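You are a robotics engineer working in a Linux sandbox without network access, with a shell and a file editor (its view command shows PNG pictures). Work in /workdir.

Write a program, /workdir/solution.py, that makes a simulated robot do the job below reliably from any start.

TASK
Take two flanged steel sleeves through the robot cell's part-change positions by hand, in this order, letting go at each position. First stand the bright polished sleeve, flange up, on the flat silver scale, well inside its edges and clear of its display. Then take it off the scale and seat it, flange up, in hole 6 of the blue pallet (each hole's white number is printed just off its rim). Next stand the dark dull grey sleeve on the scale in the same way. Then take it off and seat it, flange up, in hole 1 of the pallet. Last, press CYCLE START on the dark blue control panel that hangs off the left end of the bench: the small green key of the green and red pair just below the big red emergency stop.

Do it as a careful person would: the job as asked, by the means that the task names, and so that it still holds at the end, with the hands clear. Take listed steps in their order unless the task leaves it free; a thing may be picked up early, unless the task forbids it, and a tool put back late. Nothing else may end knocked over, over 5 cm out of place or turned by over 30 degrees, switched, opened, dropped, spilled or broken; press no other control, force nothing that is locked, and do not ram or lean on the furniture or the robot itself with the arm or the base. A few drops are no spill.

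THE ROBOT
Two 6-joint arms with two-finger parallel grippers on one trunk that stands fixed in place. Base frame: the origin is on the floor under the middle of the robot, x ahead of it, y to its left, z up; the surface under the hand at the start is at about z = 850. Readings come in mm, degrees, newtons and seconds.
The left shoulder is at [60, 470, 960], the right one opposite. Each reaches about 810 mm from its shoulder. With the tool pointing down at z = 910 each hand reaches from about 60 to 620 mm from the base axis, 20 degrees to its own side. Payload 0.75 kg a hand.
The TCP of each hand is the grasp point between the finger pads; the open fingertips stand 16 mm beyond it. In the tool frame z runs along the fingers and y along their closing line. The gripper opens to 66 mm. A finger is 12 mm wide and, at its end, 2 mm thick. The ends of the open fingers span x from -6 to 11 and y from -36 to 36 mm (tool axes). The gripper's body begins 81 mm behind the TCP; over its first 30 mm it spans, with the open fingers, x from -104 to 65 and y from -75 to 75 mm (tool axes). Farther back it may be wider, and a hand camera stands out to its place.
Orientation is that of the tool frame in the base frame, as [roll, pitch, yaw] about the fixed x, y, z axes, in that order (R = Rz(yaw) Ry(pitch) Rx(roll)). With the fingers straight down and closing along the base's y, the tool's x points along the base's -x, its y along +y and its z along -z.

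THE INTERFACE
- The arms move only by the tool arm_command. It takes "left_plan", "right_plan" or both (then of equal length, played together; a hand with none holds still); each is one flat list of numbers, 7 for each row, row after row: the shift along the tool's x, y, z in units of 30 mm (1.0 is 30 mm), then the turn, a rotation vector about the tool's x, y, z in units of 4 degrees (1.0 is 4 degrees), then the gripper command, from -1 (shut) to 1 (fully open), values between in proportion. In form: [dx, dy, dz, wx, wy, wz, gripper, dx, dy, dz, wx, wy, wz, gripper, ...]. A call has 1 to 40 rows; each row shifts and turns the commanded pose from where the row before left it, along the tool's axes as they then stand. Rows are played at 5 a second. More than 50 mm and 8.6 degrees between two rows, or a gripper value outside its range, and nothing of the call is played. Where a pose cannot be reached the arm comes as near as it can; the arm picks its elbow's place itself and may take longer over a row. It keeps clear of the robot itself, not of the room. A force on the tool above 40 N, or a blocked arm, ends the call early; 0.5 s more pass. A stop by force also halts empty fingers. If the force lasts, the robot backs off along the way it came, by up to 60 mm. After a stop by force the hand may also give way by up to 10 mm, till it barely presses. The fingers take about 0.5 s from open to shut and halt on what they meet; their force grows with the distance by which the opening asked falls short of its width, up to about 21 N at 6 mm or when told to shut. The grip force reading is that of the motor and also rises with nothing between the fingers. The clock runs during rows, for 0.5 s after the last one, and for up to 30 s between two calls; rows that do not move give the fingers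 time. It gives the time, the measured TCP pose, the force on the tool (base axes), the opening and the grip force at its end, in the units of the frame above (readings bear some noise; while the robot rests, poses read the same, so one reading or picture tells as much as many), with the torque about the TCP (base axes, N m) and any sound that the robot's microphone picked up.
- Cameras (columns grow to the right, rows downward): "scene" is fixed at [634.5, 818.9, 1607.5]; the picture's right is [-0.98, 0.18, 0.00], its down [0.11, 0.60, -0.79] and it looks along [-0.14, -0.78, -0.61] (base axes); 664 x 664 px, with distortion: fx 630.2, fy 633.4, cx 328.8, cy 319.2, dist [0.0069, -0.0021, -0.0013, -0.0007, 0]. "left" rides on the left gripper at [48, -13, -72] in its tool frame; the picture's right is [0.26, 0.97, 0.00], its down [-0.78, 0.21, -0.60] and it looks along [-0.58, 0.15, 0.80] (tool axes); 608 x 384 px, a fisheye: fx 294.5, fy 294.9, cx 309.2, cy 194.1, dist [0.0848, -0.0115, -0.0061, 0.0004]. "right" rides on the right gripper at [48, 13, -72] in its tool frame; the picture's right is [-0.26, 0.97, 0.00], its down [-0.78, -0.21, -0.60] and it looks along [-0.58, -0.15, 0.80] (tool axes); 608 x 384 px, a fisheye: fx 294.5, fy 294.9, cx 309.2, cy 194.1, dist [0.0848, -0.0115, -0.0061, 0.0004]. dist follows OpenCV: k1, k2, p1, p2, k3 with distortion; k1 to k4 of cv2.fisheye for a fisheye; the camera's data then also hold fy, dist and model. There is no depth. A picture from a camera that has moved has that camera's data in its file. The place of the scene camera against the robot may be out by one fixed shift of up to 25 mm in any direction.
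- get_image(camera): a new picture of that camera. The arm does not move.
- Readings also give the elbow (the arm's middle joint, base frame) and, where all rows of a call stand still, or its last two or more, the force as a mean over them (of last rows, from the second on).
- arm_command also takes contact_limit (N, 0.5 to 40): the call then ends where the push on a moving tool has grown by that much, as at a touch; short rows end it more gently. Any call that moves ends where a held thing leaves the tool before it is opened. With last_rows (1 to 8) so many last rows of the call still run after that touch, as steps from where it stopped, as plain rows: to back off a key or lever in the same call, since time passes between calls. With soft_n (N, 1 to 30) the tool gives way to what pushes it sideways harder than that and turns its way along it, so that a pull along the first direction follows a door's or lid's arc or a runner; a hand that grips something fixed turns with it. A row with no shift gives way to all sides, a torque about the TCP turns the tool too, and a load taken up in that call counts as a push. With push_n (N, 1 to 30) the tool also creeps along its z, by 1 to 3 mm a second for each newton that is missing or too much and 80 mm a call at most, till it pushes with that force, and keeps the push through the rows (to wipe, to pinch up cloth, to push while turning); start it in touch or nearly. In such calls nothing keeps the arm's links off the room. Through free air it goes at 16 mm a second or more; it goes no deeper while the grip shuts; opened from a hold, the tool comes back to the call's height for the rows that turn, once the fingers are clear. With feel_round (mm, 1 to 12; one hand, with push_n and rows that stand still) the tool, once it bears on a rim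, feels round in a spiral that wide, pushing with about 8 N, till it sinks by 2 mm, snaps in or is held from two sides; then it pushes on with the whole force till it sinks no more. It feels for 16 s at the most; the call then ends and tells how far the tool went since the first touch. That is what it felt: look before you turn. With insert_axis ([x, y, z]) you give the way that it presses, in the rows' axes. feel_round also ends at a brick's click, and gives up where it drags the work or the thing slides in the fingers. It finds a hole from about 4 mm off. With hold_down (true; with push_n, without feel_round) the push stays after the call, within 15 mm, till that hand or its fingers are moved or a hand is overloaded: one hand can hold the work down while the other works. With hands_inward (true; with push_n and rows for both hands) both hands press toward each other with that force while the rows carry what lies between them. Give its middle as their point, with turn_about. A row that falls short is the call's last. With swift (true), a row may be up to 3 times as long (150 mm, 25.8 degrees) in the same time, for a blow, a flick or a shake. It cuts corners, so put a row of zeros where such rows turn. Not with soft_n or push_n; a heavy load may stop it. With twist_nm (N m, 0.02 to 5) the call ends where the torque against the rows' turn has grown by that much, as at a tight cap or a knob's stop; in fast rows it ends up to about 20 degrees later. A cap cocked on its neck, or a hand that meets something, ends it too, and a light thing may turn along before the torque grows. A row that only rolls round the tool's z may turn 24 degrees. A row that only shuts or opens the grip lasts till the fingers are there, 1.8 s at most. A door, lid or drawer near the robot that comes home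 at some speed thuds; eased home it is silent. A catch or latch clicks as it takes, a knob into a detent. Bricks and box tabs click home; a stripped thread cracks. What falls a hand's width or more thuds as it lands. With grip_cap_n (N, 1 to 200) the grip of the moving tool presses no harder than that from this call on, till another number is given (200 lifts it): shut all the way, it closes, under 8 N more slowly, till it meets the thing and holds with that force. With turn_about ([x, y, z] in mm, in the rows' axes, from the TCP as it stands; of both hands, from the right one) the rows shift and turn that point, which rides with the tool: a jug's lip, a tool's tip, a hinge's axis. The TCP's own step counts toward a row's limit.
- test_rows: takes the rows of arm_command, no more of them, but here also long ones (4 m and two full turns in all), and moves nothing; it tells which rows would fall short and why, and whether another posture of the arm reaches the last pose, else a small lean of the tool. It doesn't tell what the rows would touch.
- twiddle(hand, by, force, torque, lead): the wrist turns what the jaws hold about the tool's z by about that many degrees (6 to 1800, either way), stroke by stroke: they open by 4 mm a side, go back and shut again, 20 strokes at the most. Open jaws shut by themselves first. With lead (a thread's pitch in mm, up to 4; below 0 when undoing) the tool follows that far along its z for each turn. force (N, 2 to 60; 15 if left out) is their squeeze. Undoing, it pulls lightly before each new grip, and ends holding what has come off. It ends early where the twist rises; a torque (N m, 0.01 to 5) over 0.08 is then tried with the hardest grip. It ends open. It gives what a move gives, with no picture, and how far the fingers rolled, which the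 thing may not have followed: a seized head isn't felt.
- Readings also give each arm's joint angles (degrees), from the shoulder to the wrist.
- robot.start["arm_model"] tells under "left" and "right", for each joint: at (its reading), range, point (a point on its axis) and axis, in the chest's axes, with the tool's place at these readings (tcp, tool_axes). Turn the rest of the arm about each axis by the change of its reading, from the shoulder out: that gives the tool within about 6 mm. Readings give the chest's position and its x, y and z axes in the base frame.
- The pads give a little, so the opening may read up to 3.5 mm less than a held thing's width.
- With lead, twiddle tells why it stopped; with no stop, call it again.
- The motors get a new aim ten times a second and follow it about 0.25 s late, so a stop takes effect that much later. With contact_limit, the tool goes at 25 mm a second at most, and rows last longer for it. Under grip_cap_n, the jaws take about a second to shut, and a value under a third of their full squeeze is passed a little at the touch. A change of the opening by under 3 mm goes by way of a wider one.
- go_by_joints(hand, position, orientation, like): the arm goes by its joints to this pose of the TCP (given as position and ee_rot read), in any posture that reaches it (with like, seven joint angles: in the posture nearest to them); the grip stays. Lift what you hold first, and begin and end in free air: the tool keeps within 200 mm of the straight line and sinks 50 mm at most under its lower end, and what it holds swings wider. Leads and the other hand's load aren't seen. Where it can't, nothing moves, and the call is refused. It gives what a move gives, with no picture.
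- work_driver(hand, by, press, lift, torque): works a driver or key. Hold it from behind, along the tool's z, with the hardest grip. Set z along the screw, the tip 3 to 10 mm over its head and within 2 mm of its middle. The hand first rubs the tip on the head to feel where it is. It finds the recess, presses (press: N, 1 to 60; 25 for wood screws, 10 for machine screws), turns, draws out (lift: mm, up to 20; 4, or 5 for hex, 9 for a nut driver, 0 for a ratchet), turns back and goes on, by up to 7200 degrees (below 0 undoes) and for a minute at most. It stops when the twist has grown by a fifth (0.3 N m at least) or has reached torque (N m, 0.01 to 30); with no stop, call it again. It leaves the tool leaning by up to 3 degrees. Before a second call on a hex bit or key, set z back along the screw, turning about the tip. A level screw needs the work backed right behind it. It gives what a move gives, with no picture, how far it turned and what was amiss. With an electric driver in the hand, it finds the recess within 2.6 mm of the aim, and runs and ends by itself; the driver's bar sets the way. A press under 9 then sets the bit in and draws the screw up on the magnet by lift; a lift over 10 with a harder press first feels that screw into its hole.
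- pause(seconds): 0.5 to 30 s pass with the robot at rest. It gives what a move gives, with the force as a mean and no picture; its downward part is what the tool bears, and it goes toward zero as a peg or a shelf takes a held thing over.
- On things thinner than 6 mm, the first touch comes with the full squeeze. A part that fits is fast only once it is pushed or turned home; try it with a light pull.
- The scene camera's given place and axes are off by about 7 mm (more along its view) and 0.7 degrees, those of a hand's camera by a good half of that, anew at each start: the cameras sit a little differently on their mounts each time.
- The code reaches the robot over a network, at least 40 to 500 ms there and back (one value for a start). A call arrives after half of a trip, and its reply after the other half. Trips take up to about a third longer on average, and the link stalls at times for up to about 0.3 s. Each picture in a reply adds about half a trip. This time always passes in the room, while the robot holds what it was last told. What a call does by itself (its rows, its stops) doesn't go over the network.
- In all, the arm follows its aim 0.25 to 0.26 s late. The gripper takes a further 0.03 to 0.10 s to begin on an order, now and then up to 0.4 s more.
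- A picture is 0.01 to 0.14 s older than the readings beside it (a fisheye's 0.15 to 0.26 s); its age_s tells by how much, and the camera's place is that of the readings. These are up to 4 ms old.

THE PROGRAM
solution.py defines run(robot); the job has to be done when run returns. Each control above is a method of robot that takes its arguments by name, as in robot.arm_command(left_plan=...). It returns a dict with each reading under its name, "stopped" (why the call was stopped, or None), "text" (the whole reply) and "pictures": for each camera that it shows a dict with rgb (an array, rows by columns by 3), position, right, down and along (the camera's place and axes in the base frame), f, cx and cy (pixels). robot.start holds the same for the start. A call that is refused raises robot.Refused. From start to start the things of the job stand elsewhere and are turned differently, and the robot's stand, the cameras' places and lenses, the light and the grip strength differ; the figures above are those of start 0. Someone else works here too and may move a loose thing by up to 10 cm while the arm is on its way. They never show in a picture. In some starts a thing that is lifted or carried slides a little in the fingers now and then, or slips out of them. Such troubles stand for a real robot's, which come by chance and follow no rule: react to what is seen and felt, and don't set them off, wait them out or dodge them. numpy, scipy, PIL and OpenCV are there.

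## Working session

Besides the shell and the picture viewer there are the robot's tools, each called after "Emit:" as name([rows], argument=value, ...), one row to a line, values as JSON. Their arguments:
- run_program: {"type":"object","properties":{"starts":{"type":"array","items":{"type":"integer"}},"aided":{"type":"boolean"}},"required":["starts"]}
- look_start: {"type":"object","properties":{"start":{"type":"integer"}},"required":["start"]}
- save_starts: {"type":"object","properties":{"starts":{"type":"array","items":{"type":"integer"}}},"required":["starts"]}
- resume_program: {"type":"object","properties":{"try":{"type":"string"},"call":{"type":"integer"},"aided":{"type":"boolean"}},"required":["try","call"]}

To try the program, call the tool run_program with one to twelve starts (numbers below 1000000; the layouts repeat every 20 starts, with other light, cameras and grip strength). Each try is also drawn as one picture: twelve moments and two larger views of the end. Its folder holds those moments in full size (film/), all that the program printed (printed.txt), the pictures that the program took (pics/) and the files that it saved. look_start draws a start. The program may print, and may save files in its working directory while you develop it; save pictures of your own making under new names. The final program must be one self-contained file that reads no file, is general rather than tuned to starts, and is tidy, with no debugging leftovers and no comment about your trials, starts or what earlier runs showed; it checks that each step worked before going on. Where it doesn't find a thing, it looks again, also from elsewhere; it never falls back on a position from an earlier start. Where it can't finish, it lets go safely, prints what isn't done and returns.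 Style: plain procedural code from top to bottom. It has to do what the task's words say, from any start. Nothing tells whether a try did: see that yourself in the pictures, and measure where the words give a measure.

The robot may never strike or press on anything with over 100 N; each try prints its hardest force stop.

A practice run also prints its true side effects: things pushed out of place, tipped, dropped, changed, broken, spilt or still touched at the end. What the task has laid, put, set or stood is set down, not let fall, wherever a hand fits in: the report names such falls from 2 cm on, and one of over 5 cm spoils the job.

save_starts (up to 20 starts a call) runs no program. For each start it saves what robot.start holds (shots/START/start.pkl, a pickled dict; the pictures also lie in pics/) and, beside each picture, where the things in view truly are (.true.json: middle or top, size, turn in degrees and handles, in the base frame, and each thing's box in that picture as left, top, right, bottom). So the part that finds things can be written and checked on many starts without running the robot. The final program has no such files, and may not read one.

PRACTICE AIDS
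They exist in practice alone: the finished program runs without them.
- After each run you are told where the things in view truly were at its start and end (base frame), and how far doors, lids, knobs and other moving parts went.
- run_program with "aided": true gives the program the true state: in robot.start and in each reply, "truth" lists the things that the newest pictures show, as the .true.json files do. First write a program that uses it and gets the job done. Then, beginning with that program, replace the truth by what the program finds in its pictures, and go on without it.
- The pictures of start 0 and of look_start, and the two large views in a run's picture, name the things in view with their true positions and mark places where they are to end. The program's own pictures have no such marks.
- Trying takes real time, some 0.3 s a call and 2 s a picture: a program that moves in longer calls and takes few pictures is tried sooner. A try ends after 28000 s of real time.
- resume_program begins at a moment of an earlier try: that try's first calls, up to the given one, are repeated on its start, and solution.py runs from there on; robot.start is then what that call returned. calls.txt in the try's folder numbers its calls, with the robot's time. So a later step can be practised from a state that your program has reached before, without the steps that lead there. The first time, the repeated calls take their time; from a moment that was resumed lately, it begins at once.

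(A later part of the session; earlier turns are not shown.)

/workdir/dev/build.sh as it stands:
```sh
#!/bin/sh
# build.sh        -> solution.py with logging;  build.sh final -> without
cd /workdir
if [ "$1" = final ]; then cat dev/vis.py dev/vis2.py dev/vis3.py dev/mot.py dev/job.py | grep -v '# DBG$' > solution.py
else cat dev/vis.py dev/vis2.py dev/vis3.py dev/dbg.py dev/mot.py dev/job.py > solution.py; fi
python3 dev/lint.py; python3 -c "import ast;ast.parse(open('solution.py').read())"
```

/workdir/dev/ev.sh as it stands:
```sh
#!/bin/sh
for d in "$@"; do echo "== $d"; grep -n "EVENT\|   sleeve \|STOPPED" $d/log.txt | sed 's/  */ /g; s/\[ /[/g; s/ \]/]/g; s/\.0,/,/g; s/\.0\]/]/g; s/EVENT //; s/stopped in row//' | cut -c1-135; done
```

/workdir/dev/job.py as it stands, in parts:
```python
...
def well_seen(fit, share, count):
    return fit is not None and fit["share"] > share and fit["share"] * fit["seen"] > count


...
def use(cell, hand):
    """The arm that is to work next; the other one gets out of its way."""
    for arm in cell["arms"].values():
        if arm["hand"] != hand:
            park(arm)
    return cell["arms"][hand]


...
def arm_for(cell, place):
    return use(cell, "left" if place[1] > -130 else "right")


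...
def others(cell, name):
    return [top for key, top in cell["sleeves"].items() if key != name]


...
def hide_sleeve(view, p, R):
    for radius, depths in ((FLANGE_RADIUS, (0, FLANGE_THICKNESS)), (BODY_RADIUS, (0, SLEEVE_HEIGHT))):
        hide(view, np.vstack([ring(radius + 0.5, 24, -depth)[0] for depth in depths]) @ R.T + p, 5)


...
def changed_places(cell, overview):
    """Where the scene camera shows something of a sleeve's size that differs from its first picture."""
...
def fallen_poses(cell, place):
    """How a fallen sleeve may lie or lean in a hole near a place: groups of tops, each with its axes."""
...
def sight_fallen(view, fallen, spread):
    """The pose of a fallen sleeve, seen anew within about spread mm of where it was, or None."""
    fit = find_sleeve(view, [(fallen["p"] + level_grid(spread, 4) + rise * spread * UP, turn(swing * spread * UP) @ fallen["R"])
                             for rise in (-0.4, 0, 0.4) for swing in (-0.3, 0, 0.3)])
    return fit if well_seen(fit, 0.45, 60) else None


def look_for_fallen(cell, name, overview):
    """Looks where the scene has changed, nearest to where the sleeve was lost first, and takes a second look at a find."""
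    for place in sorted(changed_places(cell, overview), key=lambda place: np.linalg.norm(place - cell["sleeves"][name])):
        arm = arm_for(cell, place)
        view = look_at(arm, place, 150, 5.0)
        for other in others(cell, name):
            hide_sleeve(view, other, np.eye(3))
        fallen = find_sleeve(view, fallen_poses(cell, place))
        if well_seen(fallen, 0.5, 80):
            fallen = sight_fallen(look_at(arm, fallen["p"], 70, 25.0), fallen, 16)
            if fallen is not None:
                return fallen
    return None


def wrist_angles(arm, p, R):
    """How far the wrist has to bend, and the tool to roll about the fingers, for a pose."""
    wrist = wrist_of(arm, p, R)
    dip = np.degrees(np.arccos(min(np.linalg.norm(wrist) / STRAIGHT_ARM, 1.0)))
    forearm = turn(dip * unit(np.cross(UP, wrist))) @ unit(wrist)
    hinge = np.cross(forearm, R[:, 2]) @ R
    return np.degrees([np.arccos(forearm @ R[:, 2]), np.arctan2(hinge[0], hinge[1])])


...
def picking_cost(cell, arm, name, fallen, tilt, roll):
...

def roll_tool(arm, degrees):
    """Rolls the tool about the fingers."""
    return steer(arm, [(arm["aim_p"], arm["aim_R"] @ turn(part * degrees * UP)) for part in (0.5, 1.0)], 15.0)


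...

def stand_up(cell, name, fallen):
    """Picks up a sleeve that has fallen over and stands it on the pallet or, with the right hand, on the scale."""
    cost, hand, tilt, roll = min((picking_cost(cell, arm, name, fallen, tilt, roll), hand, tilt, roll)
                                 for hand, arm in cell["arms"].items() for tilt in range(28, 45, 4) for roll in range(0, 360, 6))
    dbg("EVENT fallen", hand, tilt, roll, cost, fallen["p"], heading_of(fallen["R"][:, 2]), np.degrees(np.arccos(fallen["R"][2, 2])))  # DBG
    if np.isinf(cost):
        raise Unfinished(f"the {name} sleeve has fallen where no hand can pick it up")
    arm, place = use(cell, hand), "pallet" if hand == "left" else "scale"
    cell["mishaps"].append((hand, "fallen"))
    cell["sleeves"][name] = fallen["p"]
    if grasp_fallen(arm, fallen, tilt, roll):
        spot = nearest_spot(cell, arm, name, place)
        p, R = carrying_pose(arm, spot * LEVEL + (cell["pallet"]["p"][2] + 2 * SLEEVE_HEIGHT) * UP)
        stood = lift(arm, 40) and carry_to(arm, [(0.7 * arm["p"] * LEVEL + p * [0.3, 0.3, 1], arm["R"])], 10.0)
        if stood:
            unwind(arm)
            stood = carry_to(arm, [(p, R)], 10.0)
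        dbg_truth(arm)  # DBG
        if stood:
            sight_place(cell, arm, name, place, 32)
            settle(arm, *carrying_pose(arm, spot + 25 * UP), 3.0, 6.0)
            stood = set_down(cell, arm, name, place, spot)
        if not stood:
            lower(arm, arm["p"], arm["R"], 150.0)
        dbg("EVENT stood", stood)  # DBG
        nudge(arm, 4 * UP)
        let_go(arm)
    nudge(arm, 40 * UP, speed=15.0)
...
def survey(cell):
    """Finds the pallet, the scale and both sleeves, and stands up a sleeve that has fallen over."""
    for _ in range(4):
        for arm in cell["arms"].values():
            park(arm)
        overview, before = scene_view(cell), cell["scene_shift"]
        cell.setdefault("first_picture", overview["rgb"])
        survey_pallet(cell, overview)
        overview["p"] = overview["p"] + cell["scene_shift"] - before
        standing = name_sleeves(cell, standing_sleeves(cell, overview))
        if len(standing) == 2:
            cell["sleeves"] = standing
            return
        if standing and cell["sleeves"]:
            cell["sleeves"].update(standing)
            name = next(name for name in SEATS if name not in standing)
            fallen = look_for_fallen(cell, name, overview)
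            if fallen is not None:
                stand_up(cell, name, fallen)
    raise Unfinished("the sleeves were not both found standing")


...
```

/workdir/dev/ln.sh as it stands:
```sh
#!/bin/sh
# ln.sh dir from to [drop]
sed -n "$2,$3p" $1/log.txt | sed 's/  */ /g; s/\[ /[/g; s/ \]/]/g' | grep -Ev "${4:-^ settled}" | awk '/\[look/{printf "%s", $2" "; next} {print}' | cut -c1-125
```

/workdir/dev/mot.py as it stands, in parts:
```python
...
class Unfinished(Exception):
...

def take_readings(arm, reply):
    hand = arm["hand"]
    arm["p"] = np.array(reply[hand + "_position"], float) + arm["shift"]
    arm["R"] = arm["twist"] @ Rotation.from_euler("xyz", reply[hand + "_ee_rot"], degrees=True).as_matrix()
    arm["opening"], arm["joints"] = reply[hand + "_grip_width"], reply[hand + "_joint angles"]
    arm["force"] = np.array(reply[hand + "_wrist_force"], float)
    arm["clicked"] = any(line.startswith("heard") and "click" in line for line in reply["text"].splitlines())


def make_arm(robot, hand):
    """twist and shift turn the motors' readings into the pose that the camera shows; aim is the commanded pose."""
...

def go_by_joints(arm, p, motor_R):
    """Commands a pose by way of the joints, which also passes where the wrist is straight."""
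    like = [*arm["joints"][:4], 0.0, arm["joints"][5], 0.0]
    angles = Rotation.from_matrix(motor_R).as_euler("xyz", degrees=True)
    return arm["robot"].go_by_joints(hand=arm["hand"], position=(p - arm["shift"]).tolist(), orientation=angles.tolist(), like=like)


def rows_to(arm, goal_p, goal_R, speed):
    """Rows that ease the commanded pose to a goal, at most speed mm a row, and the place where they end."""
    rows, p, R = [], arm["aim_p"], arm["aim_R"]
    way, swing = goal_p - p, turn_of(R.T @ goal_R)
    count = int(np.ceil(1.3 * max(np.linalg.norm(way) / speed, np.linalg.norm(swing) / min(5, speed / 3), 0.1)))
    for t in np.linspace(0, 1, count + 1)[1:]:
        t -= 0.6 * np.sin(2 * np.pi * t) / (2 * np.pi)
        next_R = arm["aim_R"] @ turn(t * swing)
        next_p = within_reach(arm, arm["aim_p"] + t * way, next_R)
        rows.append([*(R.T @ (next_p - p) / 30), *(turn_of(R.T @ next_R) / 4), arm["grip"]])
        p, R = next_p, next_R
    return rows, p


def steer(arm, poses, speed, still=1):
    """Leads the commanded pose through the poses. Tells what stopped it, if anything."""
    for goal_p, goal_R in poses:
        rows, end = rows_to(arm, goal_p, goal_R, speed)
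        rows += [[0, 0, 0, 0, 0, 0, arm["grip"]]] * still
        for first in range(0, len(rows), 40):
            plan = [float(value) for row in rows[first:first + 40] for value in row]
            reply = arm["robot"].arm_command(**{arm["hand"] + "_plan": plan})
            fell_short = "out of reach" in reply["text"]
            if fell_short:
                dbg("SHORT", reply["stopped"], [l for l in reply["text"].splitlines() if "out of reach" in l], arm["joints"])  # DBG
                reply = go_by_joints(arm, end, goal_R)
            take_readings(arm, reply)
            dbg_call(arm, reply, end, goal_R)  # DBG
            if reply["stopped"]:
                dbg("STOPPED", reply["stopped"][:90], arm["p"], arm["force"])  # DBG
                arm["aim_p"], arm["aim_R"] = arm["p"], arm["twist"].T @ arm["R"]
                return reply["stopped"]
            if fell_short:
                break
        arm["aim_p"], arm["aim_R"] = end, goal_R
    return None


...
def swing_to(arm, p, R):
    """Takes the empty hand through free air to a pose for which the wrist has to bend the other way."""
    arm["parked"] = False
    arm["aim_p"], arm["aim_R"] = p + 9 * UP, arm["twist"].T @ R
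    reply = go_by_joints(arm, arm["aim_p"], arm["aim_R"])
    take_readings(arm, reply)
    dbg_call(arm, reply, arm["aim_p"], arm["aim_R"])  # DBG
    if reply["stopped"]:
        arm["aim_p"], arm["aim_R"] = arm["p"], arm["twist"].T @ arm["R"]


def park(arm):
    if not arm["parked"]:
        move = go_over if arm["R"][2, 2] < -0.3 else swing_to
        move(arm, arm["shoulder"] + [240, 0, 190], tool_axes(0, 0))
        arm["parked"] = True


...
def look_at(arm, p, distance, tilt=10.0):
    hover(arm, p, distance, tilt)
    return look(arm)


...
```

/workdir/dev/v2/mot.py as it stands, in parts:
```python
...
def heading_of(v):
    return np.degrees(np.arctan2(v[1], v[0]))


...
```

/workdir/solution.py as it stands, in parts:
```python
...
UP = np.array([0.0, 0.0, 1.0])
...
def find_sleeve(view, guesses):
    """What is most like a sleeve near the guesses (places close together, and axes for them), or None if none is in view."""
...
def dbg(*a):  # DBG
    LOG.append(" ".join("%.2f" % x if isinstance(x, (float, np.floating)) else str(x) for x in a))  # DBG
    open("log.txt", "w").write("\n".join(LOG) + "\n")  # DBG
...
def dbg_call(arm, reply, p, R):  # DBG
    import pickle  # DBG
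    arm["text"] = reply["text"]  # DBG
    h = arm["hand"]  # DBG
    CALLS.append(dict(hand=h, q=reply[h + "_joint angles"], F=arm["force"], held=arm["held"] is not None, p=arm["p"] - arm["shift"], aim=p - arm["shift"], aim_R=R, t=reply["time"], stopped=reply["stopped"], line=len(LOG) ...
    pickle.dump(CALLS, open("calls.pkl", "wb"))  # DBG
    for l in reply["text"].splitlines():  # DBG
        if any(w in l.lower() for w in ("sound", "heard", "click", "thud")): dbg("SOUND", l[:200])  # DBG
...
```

Emit:
run_program(starts=[113,116,119,124], aided=true)

```text
start 113: the program ran to its end; ended at 1075 s after 520 calls; force stops 0; side effects: none; picture: runs/023_start113/film.png
truly, at the start (base frame, mm): polished sleeve middle [451.0, 168.0, 881.0], turned -34.0 degrees; bench scale pan top [368.0, -149.0, 868.0], turned -90.0 degrees; pallet nest 6 top [300.0, 3.0, 858.0], turned -90.0 degrees; dull sleeve middle [504.0, 81.0, 881.0], turned -107.0 degrees; pallet nest 1 top [380.0, 159.0, 858.0], turned -90.0 degrees; cycle start key middle [780.0, 374.0, 1118.0], slid to -0.0 (shut 0.0, open 2.0); path clear button middle [540.0, -488.0, 916.0], slid to -0.0 (shut 0.0, open 4.0); path selector middle [555.0, -435.0, 919.0], turned to 40.0 degrees (shut 0.0, open 120.0); fixture key middle [487.0, -240.0, 941.0], turned -90.0 degrees; touch pad five middle [535.0, -340.0, 911.0], slid to -0.0 (shut 0.0, open 5.0); fixture key ring middle [471.0, -240.0, 930.0], turned to 0.0 degrees (shut 0.0, open 360.0); fixture key switch middle [501.0, -240.0, 941.0], turned to -0.0 degrees (shut 0.0, open 90.0); plain spare fixture key middle [471.0, -240.0, 909.0], turned to 0.0 degrees (shut 0.0, open 80.0); parts pallet middle [340.0, 81.0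, 865.0], turned -90.0 degrees; bench scale tare button middle [264.0, -204.0, 869.0], slid to -0.0 (shut 0.0, open 2.0); touch pad six middle [655.0, -360.0, 991.0], slid to -0.0 (shut 0.0, open 5.0)
truly, at the end (base frame, mm): polished sleeve middle [374.0, -157.0, 899.0], turned -41.0 degrees; bench scale pan top [368.0, -149.0, 868.0], turned -90.0 degrees; pallet nest 6 top [300.0, 3.0, 858.0], turned -90.0 degrees; dull sleeve middle [342.0, 118.0, 911.0], turned 111.0 degrees; pallet nest 1 top [380.0, 159.0, 858.0], turned -90.0 degrees; cycle start key middle [780.0, 374.0, 1118.0], slid to -0.0 (shut 0.0, open 2.0); path clear button middle [540.0, -488.0, 916.0], slid to -0.0 (shut 0.0, open 4.0); path selector middle [555.0, -435.0, 919.0], turned to 40.0 degrees (shut 0.0, open 120.0); fixture key middle [487.0, -240.0, 941.0], turned -90.0 degrees; touch pad five middle [535.0, -340.0, 911.0], slid to -0.0 (shut 0.0, open 5.0); fixture key switch middle [501.0, -240.0, 941.0], turned to -0.0 degrees (shut 0.0, open 90.0); plain spare fixture key middle [471.0, -240.0, 909.0], turned to 0.0 degrees (shut 0.0, open 80.0); bench scale tare button middle [264.0, -204.0, 869.0], slid to -0.0 (shut 0.0, open 2.0); touch pad six middle [655.0, -360.0, 991.0], slid to -0.0 (shut 0.0, open 5.0); touch pad three middle [585.0, -240.0, 961.0], slid to -0.0 (shut 0.0, open 5.0); bench scale middle [350.0, -149.0, 859.0], turned -90.0 degrees
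truly, parts that move: cycle start key slides from 0 (shut) to 2 (open) mm: -0 at the start, -0 to -0 on the way, -0 at the end; path clear button slides from 0 (shut) to 4 (open) mm: -0 at the start, -0 to -0 on the way, -0 at the end; path selector turns from 0 (shut) to 120 (open) degrees: 40 at the start, 40 to 40 on the way, 40 at the end; touch pad five slides from 0 (shut) to 5 (open) mm: -0 at the start, -0 to -0 on the way, -0 at the end; fixture key ring turns from 0 (shut) to 360 (open) degrees: 0 at the start, 0 to 0 on the way, 0 at the end; fixture key switch turns from 0 (shut) to 90 (open) degrees: -0 at the start, -0 to -0 on the way, -0 at the end; plain spare fixture key turns from 0 (shut) to 80 (open) degrees: 0 at the start, 0 to 0 on the way, 0 at the end; bench scale tare button slides from 0 (shut) to 2 (open) mm: -0 at the start, -0 to -0 on the way, -0 at the end
dropped [('p', [319.0, 62.0, 899.0], 84), ('d', [504.0, 81.0, 881.0], 0)]
after [('p', [341.0, 119.0, 911.0], 0), ('d', [504.0, 81.0, 881.0], 0)]
dropped [('p', [341.0, 119.0, 911.0], 0), ('d', [357.0, -2.0, 911.0], 0)]
after [('p', [341.0, 119.0, 911.0], 0), ('d', [357.0, -2.0, 911.0], 0)]
dropped [('p', [295.0, 98.0, 902.0], 79), ('d', [357.0, -2.0, 911.0], 0)]
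after [('p', [374.0, -157.0, 899.0], 0), ('d', [357.0, -2.0, 911.0], 0)]
dropped [('p', [374.0, -157.0, 899.0], 0), ('d', [379.0, 96.0, 896.0], 61)]
after [('p', [374.0, -157.0, 899.0], 0), ('d', [342.0, 118.0, 911.0], 0)]

start 116: the program crashed; ended at 966 s after 502 calls; force stops 0; side effects: none; picture: runs/023_start116/film.png
truly, at the start (base frame, mm): polished sleeve middle [380.0, 170.0, 889.0], turned -90.0 degrees; bench scale pan top [368.0, -138.0, 868.0], turned -90.0 degrees; pallet nest 6 top [300.0, 14.0, 858.0], turned -90.0 degrees; dull sleeve middle [495.0, 40.0, 881.0], turned -155.0 degrees; pallet nest 1 top [380.0, 170.0, 858.0], turned -90.0 degrees; cycle start key middle [780.0, 374.0, 1118.0], slid to -0.0 (shut 0.0, open 2.0); path clear button middle [540.0, -488.0, 916.0], slid to -0.0 (shut 0.0, open 4.0); path selector middle [555.0, -435.0, 919.0], turned to 40.0 degrees (shut 0.0, open 120.0); fixture key middle [487.0, -240.0, 941.0], turned -90.0 degrees; touch pad five middle [535.0, -340.0, 911.0], slid to -0.0 (shut 0.0, open 5.0); fixture key ring middle [471.0, -240.0, 930.0], turned to 0.0 degrees (shut 0.0, open 360.0); fixture key switch middle [501.0, -240.0, 941.0], turned to -0.0 degrees (shut 0.0, open 90.0); plain spare fixture key middle [471.0, -240.0, 909.0], turned to 0.0 degrees (shut 0.0, open 80.0); parts pallet middle [340.0, 92.0, 865.0], turned -90.0 degrees; bench scale tare button middle [264.0, -193.0, 869.0], slid to -0.0 (shut 0.0, open 2.0); touch pad six middle [655.0, -360.0, 991.0], slid to -0.0 (shut 0.0, open 5.0)
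truly, at the end (base frame, mm): polished sleeve middle [366.0, 111.0, 899.0], turned -141.0 degrees; bench scale pan top [368.0, -138.0, 868.0], turned -90.0 degrees; pallet nest 6 top [300.0, 14.0, 858.0], turned -90.0 degrees; dull sleeve middle [381.0, -178.0, 899.0], turned -1.0 degrees; pallet nest 1 top [380.0, 170.0, 858.0], turned -90.0 degrees; cycle start key middle [780.0, 374.0, 1118.0], slid to -0.0 (shut 0.0, open 2.0); parts pallet middle [340.0, 92.0, 865.0], turned -90.0 degrees; path clear button middle [540.0, -488.0, 916.0], slid to -0.0 (shut 0.0, open 4.0); path selector middle [555.0, -435.0, 919.0], turned to 40.0 degrees (shut 0.0, open 120.0); fixture key middle [487.0, -240.0, 941.0], turned -90.0 degrees; touch pad five middle [535.0, -340.0, 911.0], slid to -0.0 (shut 0.0, open 5.0); bench scale middle [350.0, -138.0, 859.0], turned -90.0 degrees; fixture key switch middle [501.0, -240.0, 941.0], turned to -0.0 degrees (shut 0.0, open 90.0); plain spare fixture key middle [471.0, -240.0, 909.0], turned to 0.0 degrees (shut 0.0, open 80.0); touch pad one middle [545.0, -140.0, 921.0], slid to -0.0 (shut 0.0, open 5.0); bench scale tare button middle [264.0, -193.0, 869.0], slid to -0.0 (shut 0.0, open 2.0)
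truly, parts that move: cycle start key slides from 0 (shut) to 2 (open) mm: -0 at the start, -0 to -0 on the way, -0 at the end; path clear button slides from 0 (shut) to 4 (open) mm: -0 at the start, -0 to -0 on the way, -0 at the end; path selector turns from 0 (shut) to 120 (open) degrees: 40 at the start, 40 to 40 on the way, 40 at the end; touch pad five slides from 0 (shut) to 5 (open) mm: -0 at the start, -0 to -0 on the way, -0 at the end; fixture key ring turns from 0 (shut) to 360 (open) degrees: 0 at the start, 0 to 0 on the way, 0 at the end; fixture key switch turns from 0 (shut) to 90 (open) degrees: -0 at the start, -0 to -0 on the way, -0 at the end; plain spare fixture key turns from 0 (shut) to 80 (open) degrees: 0 at the start, 0 to 0 on the way, 0 at the end; bench scale tare button slides from 0 (shut) to 2 (open) mm: -0 at the start, -0 to -0 on the way, -0 at the end
dropped [('p', [350.0, 48.0, 904.0], 76), ('d', [495.0, 40.0, 881.0], 0)]
after [('p', [340.0, 130.0, 911.0], 0), ('d', [495.0, 40.0, 881.0], 0)]
dropped [('p', [340.0, 130.0, 911.0], 0), ('d', [294.0, -59.0, 888.0], 69)]
after [('p', [340.0, 130.0, 911.0], 0), ('d', [381.0, -178.0, 899.0], 0)]
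dropped [('p', [319.0, 77.0, 899.0], 85), ('d', [381.0, -178.0, 899.0], 0)]
after [('p', [340.0, 130.0, 911.0], 0), ('d', [381.0, -178.0, 899.0], 0)]
Traceback (most recent call last):
  File "solution.py", line 1654, in run
    park(arm); truth("dropped")
    ~~~~^^^^^
  File "solution.py", line 776, in park
    move(arm, arm["shoulder"] + [240, 0, 190], tool_axes(0, 0))
    ~~~~^^^^^^^^^^^^^^^^^^^^^^^^^^^^^^^^^^^^^^^^^^^^^^^^^^^^^^^
  File "solution.py", line 759, in go_over
    return travel(arm, rise + [(p * LEVEL + height * UP, R), (p, R)])
  File "solution.py", line 721, in travel
    return steer(arm, [(p + 9 * UP, arm["twist"].T @ R) for p, R in poses], speed)
  File "solution.py", line 705, in steer
    reply = go_by_joints(arm, end, goal_R)
  File "solution.py", line 677, in go_by_joints
    return arm["robot"].go_by_joints(hand=arm["hand"], position=(p - arm["shift"]).tolist(), orientation=angles.tolist(), like=like)
           ~~~~~~~~~~~~~~~~~~~~~~~~~^^^^^^^^^^^^^^^^^^^^^^^^^^^^^^^^^^^^^^^^^^^^^^^^^^^^^^^^^^^^^^^^^^^^^^^^^^^^^^^^^^^^^^^^^^^^^^^^
Refused: it found no way there; nothing moved

start 119: the program ran to its end; ended at 804 s after 441 calls; force stops 0; side effects: none; picture: runs/023_start119/film.png
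truly, at the start (base frame, mm): polished sleeve middle [368.0, 168.0, 889.0], turned -90.0 degrees; bench scale pan top [356.0, -140.0, 868.0], turned -90.0 degrees; pallet nest 6 top [288.0, 12.0, 858.0], turned -90.0 degrees; dull sleeve middle [480.0, 133.0, 881.0], turned 3.0 degrees; pallet nest 1 top [368.0, 168.0, 858.0], turned -90.0 degrees; cycle start key middle [830.0, 424.0, 1118.0], slid to -0.0 (shut 0.0, open 2.0); path clear button middle [590.0, -438.0, 916.0], slid to -0.0 (shut 0.0, open 4.0); path selector middle [605.0, -385.0, 919.0], turned to 40.0 degrees (shut 0.0, open 120.0); bench scale tare button middle [252.0, -195.0, 869.0], slid to -0.0 (shut 0.0, open 2.0); parts pallet middle [328.0, 90.0, 865.0], turned -90.0 degrees; touch pad five middle [585.0, -290.0, 911.0], slid to -0.0 (shut 0.0, open 5.0); fixture key middle [537.0, -190.0, 941.0], turned -90.0 degrees; fixture key ring middle [521.0, -190.0, 930.0], turned to 0.0 degrees (shut 0.0, open 360.0); fixture key switch middle [551.0, -190.0, 941.0], turned to -0.0 degrees (shut 0.0, open 90.0); plain spare fixture key middle [521.0, -190.0, 909.0], turned to 0.0 degrees (shut 0.0, open 80.0); bench scale middle [338.0, -140.0, 859.0], turned -90.0 degrees
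truly, at the end (base frame, mm): polished sleeve middle [331.0, 127.0, 911.0], turned 20.0 degrees; bench scale pan top [356.0, -140.0, 868.0], turned -90.0 degrees; pallet nest 6 top [288.0, 12.0, 858.0], turned -90.0 degrees; dull sleeve middle [508.0, -8.0, 881.0], turned 139.0 degrees; pallet nest 1 top [368.0, 168.0, 858.0], turned -90.0 degrees; cycle start key middle [830.0, 424.0, 1118.0], slid to -0.0 (shut 0.0, open 2.0); path clear button middle [590.0, -438.0, 916.0], slid to -0.0 (shut 0.0, open 4.0); path selector middle [605.0, -385.0, 919.0], turned to 40.0 degrees (shut 0.0, open 120.0); bench scale tare button middle [252.0, -195.0, 869.0], slid to -0.0 (shut 0.0, open 2.0); touch pad five middle [585.0, -290.0, 911.0], slid to -0.0 (shut 0.0, open 5.0); fixture key middle [537.0, -190.0, 941.0], turned -90.0 degrees; fixture key switch middle [551.0, -190.0, 941.0], turned to -0.0 degrees (shut 0.0, open 90.0); plain spare fixture key middle [521.0, -190.0, 909.0], turned to 0.0 degrees (shut 0.0, open 80.0); bench scale middle [338.0, -140.0, 859.0], turned -90.0 degrees
truly, parts that move: cycle start key slides from 0 (shut) to 2 (open) mm: -0 at the start, -0 to -0 on the way, -0 at the end; path clear button slides from 0 (shut) to 4 (open) mm: -0 at the start, -0 to -0 on the way, -0 at the end; path selector turns from 0 (shut) to 120 (open) degrees: 40 at the start, 40 to 40 on the way, 40 at the end; bench scale tare button slides from 0 (shut) to 2 (open) mm: -0 at the start, -0 to -0 on the way, -0 at the end; touch pad five slides from 0 (shut) to 5 (open) mm: -0 at the start, -0 to -0 on the way, -0 at the end; fixture key ring turns from 0 (shut) to 360 (open) degrees: 0 at the start, 0 to 0 on the way, 0 at the end; fixture key switch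 turns from 0 (shut) to 90 (open) degrees: -0 at the start, -0 to -0 on the way, -0 at the end; plain spare fixture key turns from 0 (shut) to 80 (open) degrees: 0 at the start, 0 to 0 on the way, 0 at the end
dropped [('p', [316.0, 95.0, 911.0], 0), ('d', [480.0, 133.0, 881.0], 0)]
after [('p', [316.0, 95.0, 911.0], 0), ('d', [480.0, 133.0, 881.0], 0)]
dropped [('p', [316.0, 95.0, 911.0], 0), ('d', [374.0, -18.0, 911.0], 0)]
after [('p', [316.0, 95.0, 911.0], 0), ('d', [374.0, -18.0, 911.0], 0)]
dropped [('p', [354.0, 93.0, 896.0], 61), ('d', [375.0, -18.0, 911.0], 0)]
after [('p', [331.0, 127.0, 911.0], 0), ('d', [375.0, -18.0, 911.0], 0)]
dropped [('p', [331.0, 127.0, 911.0], 0), ('d', [508.0, -8.0, 881.0], 180)]
the dull sleeve has fallen where no hand can pick it up
failed [('p', [331.0, 127.0, 911.0], 0), ('d', [508.0, -8.0, 881.0], 180)]

start 124: the program crashed; ended at 329 s after 180 calls; force stops 0; side effects: none; picture: runs/023_start124/film.png
truly, at the start (base frame, mm): polished sleeve middle [412.0, 131.0, 881.0], turned -147.0 degrees; bench scale pan top [368.0, -262.0, 868.0], turned -90.0 degrees; pallet nest 6 top [300.0, -110.0, 858.0], turned -90.0 degrees; dull sleeve middle [491.0, 14.0, 881.0], turned -54.0 degrees; pallet nest 1 top [380.0, 46.0, 858.0], turned -90.0 degrees; cycle start key middle [780.0, 374.0, 1118.0], slid to -0.0 (shut 0.0, open 2.0); bench scale tare button middle [264.0, -317.0, 869.0], slid to -0.0 (shut 0.0, open 2.0); path clear button middle [540.0, -488.0, 916.0], slid to -0.0 (shut 0.0, open 4.0); path selector middle [555.0, -435.0, 919.0], turned to 40.0 degrees (shut 0.0, open 120.0); fixture key middle [487.0, -240.0, 941.0], turned -90.0 degrees; touch pad five middle [535.0, -340.0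, 911.0], slid to -0.0 (shut 0.0, open 5.0); bench scale middle [350.0, -262.0, 859.0], turned -90.0 degrees; plain spare fixture key middle [471.0, -240.0, 909.0], turned to 0.0 degrees (shut 0.0, open 80.0); touch pad six middle [655.0, -360.0, 991.0], slid to -0.0 (shut 0.0, open 5.0); touch pad three middle [585.0, -240.0, 961.0], slid to -0.0 (shut 0.0, open 5.0)
truly, at the end (base frame, mm): polished sleeve middle [368.0, -265.0, 899.0], turned -177.0 degrees; bench scale pan top [368.0, -262.0, 868.0], turned -90.0 degrees; pallet nest 6 top [300.0, -110.0, 858.0], turned -90.0 degrees; dull sleeve middle [491.0, 14.0, 881.0], turned -54.0 degrees; pallet nest 1 top [380.0, 46.0, 858.0], turned -90.0 degrees; cycle start key middle [780.0, 374.0, 1118.0], slid to -0.0 (shut 0.0, open 2.0); bench scale tare button middle [264.0, -317.0, 869.0], slid to -0.0 (shut 0.0, open 2.0); path clear button middle [540.0, -488.0, 916.0], slid to -0.0 (shut 0.0, open 4.0); path selector middle [555.0, -435.0, 919.0], turned to 40.0 degrees (shut 0.0, open 120.0); fixture key middle [487.0, -240.0, 941.0], turned -90.0 degrees; touch pad five middle [535.0, -340.0, 911.0], slid to -0.0 (shut 0.0, open 5.0); bench scale middle [350.0, -262.0, 859.0], turned -90.0 degrees; plain spare fixture key middle [471.0, -240.0, 909.0], turned to 0.0 degrees (shut 0.0, open 80.0); touch pad six middle [655.0, -360.0, 991.0], slid to -0.0 (shut 0.0, open 5.0); touch pad three middle [585.0, -240.0, 961.0], slid to -0.0 (shut 0.0, open 5.0); touch pad four middle [700.0, -280.0, 1071.0], slid to -0.0 (shut 0.0, open 5.0)
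truly, parts that move: cycle start key slides from 0 (shut) to 2 (open) mm: -0 at the start, -0 to -0 on the way, -0 at the end; bench scale tare button slides from 0 (shut) to 2 (open) mm: -0 at the start, -0 to -0 on the way, -0 at the end; path clear button slides from 0 (shut) to 4 (open) mm: -0 at the start, -0 to -0 on the way, -0 at the end; path selector turns from 0 (shut) to 120 (open) degrees: 40 at the start, 40 to 40 on the way, 40 at the end; touch pad five slides from 0 (shut) to 5 (open) mm: -0 at the start, -0 to -0 on the way, -0 at the end; plain spare fixture key turns from 0 (shut) to 80 (open) degrees: 0 at the start, 0 to 0 on the way, 0 at the end; touch pad six slides from 0 (shut) to 5 (open) mm: -0 at the start, -0 to -0 on the way, -0 at the end; touch pad three slides from 0 (shut) to 5 (open) mm: -0 at the start, -0 to -0 on the way, -0 at the end
dropped [('p', [355.0, 31.0, 904.0], 76), ('d', [491.0, 14.0, 881.0], 0)]
after [('p', [368.0, -265.0, 899.0], 0), ('d', [491.0, 14.0, 881.0], 0)]
  r = _umath_linalg.det(a, signature=signature)
Traceback (most recent call last):
  File "solution.py", line 1641, in run
    if not grasp(cell, arm, name, max(25.0, tilt_to_reach(arm, cell["sleeves"][name], LOADED_REACH))):
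           ~~~~~^^^^^^^^^^^^^^^^^^^^^^^^^^^^^^^^^^^^^^^^^^^^^^^^^^^^^^^^^^^^^^^^^^^^^^^^^^^^^^^^^^^^^
  File "solution.py", line 1133, in grasp
    go_over(arm, grasp_pose(cell["sleeves"][name], R) - 70 * R[:, 2] + 35 * UP, R)
    ~~~~~~~^^^^^^^^^^^^^^^^^^^^^^^^^^^^^^^^^^^^^^^^^^^^^^^^^^^^^^^^^^^^^^^^^^^^^^^
  File "solution.py", line 759, in go_over
    return travel(arm, rise + [(p * LEVEL + height * UP, R), (p, R)])
  File "solution.py", line 721, in travel
    return steer(arm, [(p + 9 * UP, arm["twist"].T @ R) for p, R in poses], speed)
  File "solution.py", line 697, in steer
    rows, end = rows_to(arm, goal_p, goal_R, speed)
                ~~~~~~~^^^^^^^^^^^^^^^^^^^^^^^^^^^^
  File "solution.py", line 683, in rows_to
    way, swing = goal_p - p, turn_of(R.T @ goal_R)
                             ~~~~~~~^^^^^^^^^^^^^^
  File "solution.py", line 25, in turn_of
    return Rotation.from_matrix(R).as_rotvec(degrees=True)
           ~~~~~~~~~~~~~~~~~~~~^^^
  File "scipy/spatial/transform/_rotation.pyx", line 1159, in scipy.spatial.transform._rotation.Rotation.from_matrix
numpy.linalg.LinAlgError: SVD did not converge
```

```bash
cd /workdir && sh dev/build.sh; cp -r dev/v2 dev/v3; cp dev/{vis,vis2,vis3,dbg,mot,job}.py dev/v3/; sh dev/ev.sh runs/023_start11[369] runs/023_start124 | grep -v "truth after" | awk '/sleeve/{printf " (%s %s)", $(NF-4), $NF; next} {print ""; printf "%s", $0}' | cut -c1-170; grep -h SHORT runs/023*/log.txt | cut -c1-250
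```

```text
== runs/023_start113
38:truth dropped [('p', [319, 62, 899], 84), ('d', [504, 81, 881], 0)] (0.72 1.353) (0.62 0.499)
66:fallen left 32 0 8.30 [299.5 80.9 898.2] 134.87 85.45 (0.71 1.114) (0.71 0.836) (0.66 0.810)
87:true [('p', [336, 125, 987], 1), ('d', [504, 81, 881], 0)] tool tilt 32.94 open 55.60
103:stood True
141:truth dropped [('p', [341, 119, 911], 0), ('d', [357, -2, 911], 0)]
175:truth dropped [('p', [295, 98, 902], 79), ('d', [357, -2, 911], 0)] (0.75 1.346) (0.66 1.078)
200:fallen right 44 12 27.93 [308.3 65.2 905.5] -71.47 78.63 (0.65 1.192) (0.66 1.188) (0.63 1.157)
223:true [('p', [367, -145, 986], 2), ('d', [357, -2, 911], 0)] tool tilt 43.30 open 56.70
243:stood True
278:truth dropped [('p', [374, -157, 899], 0), ('d', [379, 96, 896], 61)] (0.75 0.841) (0.69 0.816)
303:fallen left 36 0 12.36 [371.5 132.2 904.7] 95.76 59.68 (0.74 0.981) (0.75 0.866) (0.70 0.868)
324:true [('p', [374, -157, 899], 0), ('d', [341, 124, 975], 0)] tool tilt 35.84 open 56.00
340:stood True
== runs/023_start116
38:truth dropped [('p', [350, 48, 904], 76), ('d', [495, 40, 881], 0)] (0.75 0.974) (0.65 0.631)
66:fallen left 36 0 9.68 [330.5 61.8 902.8] 157.47 76.70 (0.75 1.060) (0.71 1.048) (0.74 1.121)
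88:true [('p', [334, 127, 980], 2), ('d', [495, 40, 881], 0)] tool tilt 36.02 open 56.00
104:stood True
145:truth dropped [('p', [340, 130, 911], 0), ('d', [294, -59, 888], 69)] (0.60 0.940) (0.66 1.255)
169:fallen right 36 0 10.92 [303.3 -85. 892.1] -90.66 69.50 (0.68 0.792) (0.77 0.835) (0.71 0.804)
190:true [('p', [340, 130, 911], 0), ('d', [367, -140, 974], 1)] tool tilt 35.64 open 55.70
209:stood False
243:truth dropped [('p', [319, 77, 899], 85), ('d', [381, -178, 899], 0)] (0.69 1.324) (0.63 0.477)
268:fallen left 36 0 6.45 [291. 135.8 894.7] 144.41 85.29 (0.76 1.253) (0.67 1.094) (0.76 1.194)
290:true [('p', [330, 131, 986], 2), ('d', [381, -178, 899], 0)] tool tilt 37.23 open 55.80
305:stood True
== runs/023_start119
35:truth dropped [('p', [316, 95, 911], 0), ('d', [480, 133, 881], 0)]
74:truth dropped [('p', [316, 95, 911], 0), ('d', [374, -18, 911], 0)]
108:truth dropped [('p', [354, 93, 896], 61), ('d', [375, -18, 911], 0)] (0.70 0.881) (0.71 0.446)
133:fallen left 36 0 11.97 [326.9 100.7 911.] 164.54 60.30 (0.72 1.172) (0.57 1.007) (0.60 0.975)
154:true [('p', [328, 131, 975], 0), ('d', [375, -18, 911], 0)] tool tilt 35.68 open 55.80
170:stood True
206:truth dropped [('p', [331, 127, 911], 0), ('d', [508, -8, 881], 180)] (0.83 0.829) (0.30 0.443) (0.34 0.586) (0.43 0.564) (0.57 0.701) (0.29 0.605) (0.50 0.726) (0.58
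293:fallen left 28 0 inf [716.8 190.9 884.] 73.66 91.61
294:truth failed [('p', [331, 127, 911], 0), ('d', [508, -8, 881], 180)]
== runs/023_start124
39:truth dropped [('p', [355, 31, 904], 76), ('d', [491, 14, 881], 0)] (0.63 1.129) (0.62 1.108)
67:fallen right 28 36 55.19 [374.2 15.5 911.3] -42.46 74.85 (0.69 0.822) (0.74 0.916) (0.72 0.952)
92:true [('p', [366, -266, 984], 2), ('d', [491, 14, 881], 0)] tool tilt 27.35 open 57.10
108:stood True
SHORT None ['left hand out of reach, approached as far as the arm can: row 5 (row 5: joint 5 at its end (1 is at the shoulder); short by 11.0 mm and 0.0 degrees)'] [45.9, 29.9, 0.0, 54.1, 8.3, 109.2, 7.6]
```

```bash
cd /workdir && sh dev/ln.sh runs/023_start116 190 209 "lower|lift|settled"; python3 - <<'EOF'
s=open('/workdir/dev/job.py').read()
old=s[s.index('def look_for_fallen'):s.index('def wrist_angles')]
s=s.replace(old,'')
new='''def look_for_fallen(cell, name, overview):
    """The pose of a fallen sleeve that a hand can get at, with the hand, tilt and roll for that; or None."""
    for place in sorted(changed_places(cell, overview), key=lambda place: np.linalg.norm(place - cell["sleeves"][name])):
        arm = arm_for(cell, place)
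        view = look_at(arm, place, 150, 5.0)
        for other in others(cell, name):
            hide_sleeve(view, other, np.eye(3))
        fallen = find_sleeve(view, fallen_poses(cell, place))
        fallen = sight_fallen(look_at(arm, fallen["p"], 70, 25.0), fallen, 16) if well_seen(fallen, 0.5, 80) else None
        if fallen is not None:
            cost, *picking = min((picking_cost(cell, arm, name, fallen, tilt, roll), hand, tilt, roll)
                                 for hand, arm in cell["arms"].items() for tilt in range(28, 45, 4) for roll in range(0, 360, 6))
            dbg("EVENT fallen", picking, cost, fallen["p"], heading_of(fallen["R"][:, 2]), np.degrees(np.arccos(fallen["R"][2, 2])))  # DBG
            if np.isfinite(cost):
                return fallen, *picking
    return None


'''
s=s.replace('def roll_tool(',new+'def roll_tool(')
a=s.index('    cost, hand, tilt, roll = min((picking_cost'); b=s.index('    arm, place = use(cell, hand), "pallet"')
s=s[:a]+s[b:]
s=s.replace('def stand_up(cell, name, fallen):','def stand_up(cell, name, fallen, hand, tilt, roll):')
s=s.replace('''            fallen = look_for_fallen(cell, name, overview)
            if fallen is not None:
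                stand_up(cell, name, fallen)''','''            found = look_for_fallen(cell, name, overview)
            if found is not None:
                stand_up(cell, name, *found)''')
s=s.replace('raise Unfinished("the sleeves were not both found standing")','raise Unfinished("a sleeve was found neither standing nor lying where a hand can pick it up")')
open('/workdir/dev/job.py','w').write(s)

m=open('/workdir/dev/mot.py').read()
old=m[m.index('def go_by_joints'):m.index('def rows_to')]
m=m.replace(old,'''def halted(arm, reason):
    """After a stop, the commanded pose is where the tool has got to."""
    if reason:
        dbg("STOPPED", reason[:90], arm["p"], arm["force"])  # DBG
        arm["aim_p"], arm["aim_R"] = arm["p"], arm["twist"].T @ arm["R"]
    return reason


def go_by_joints(arm, p, motor_R):
    """Commands a pose by way of the joints, which also passes where the wrist is straight. Tells what stopped it."""
    like = [*arm["joints"][:4], 0.0, arm["joints"][5], 0.0]
    angles = Rotation.from_matrix(motor_R).as_euler("xyz", degrees=True)
    try:
        reply = arm["robot"].go_by_joints(hand=arm["hand"], position=(p - arm["shift"]).tolist(),
                                          orientation=angles.tolist(), like=like)
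    except arm["robot"].Refused as reason:
        return halted(arm, f"refused: {reason}")
    take_readings(arm, reply)
    dbg_call(arm, reply, p, motor_R)  # DBG
    arm["aim_p"], arm["aim_R"] = p, motor_R
    return halted(arm, reply["stopped"])


''')
old=m[m.index('            fell_short = "out of reach" in reply["text"]'):m.index('        arm["aim_p"], arm["aim_R"] = end, goal_R')]
m=m.replace(old,'''            take_readings(arm, reply)
            dbg_call(arm, reply, end, goal_R)  # DBG
            fell_short = "out of reach" in reply["text"]
            if fell_short: dbg("SHORT", reply["stopped"], [l for l in reply["text"].splitlines() if "out of reach" in l], arm["joints"])  # DBG
            stopped = halted(arm, reply["stopped"]) or fell_short and go_by_joints(arm, end, goal_R)
            if stopped:
                return stopped
            if fell_short:
                break
''')
old=m[m.index('    arm["aim_p"], arm["aim_R"] = p + 9 * UP, arm["twist"].T @ R'):m.index('def park')]
m=m.replace(old,'''    return go_by_joints(arm, p + 9 * UP, arm["twist"].T @ R)


''')
open('/workdir/dev/mot.py','w').write(m)
EOF
sh dev/build.sh; sed -n '/^def steer/,/^def travel/p' solution.py
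```

```text
EVENT true [('p', [340.0, 130.0, 911.0], 0), ('d', [367.0, -140.0, 974.0], 1)] tool tilt 35.64 open 55.70
46  held [369. -141.4 1000.6] [0.8 1.2 47.] sh 0.90 n 199 tool [-1.6 -0.5 -1.4]
 align scale [363.3 -179.2 868.4] [-0.2 0. 0.2] sh 0.89 n 54 off [11.6 -37.9 -0.1]
47  held [368.5 -142.5 956.9] [0.2 -0. 40.9] sh 0.91 n 200 tool [-1.6 -0.5 -1.5]
 align scale [349.4 -162.2 868.6] [-0.4 -0. -0.2] sh 0.51 n 59 off [-2.3 -20.8 0.1]
EVENT stood False
def steer(arm, poses, speed, still=1):
    """Leads the commanded pose through the poses. Tells what stopped it, if anything."""
    for goal_p, goal_R in poses:
        rows, end = rows_to(arm, goal_p, goal_R, speed)
        rows += [[0, 0, 0, 0, 0, 0, arm["grip"]]] * still
        for first in range(0, len(rows), 40):
            plan = [float(value) for row in rows[first:first + 40] for value in row]
            reply = arm["robot"].arm_command(**{arm["hand"] + "_plan": plan})
            take_readings(arm, reply)
            dbg_call(arm, reply, end, goal_R)  # DBG
            fell_short = "out of reach" in reply["text"]
            if fell_short: dbg("SHORT", reply["stopped"], [l for l in reply["text"].splitlines() if "out of reach" in l], arm["joints"])  # DBG
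            stopped = halted(arm, reply["stopped"]) or fell_short and go_by_joints(arm, end, goal_R)
            if stopped:
                return stopped
            if fell_short:
                break
        arm["aim_p"], arm["aim_R"] = end, goal_R
    return None


def travel(arm, poses, speed=25.0):
```

```bash
cd /workdir && sed -i 's/sight_place(cell, arm, name, place, 32)/sight_place(cell, arm, name, place, 16)/' dev/job.py && sh dev/build.sh
```

```text
(no output)
```

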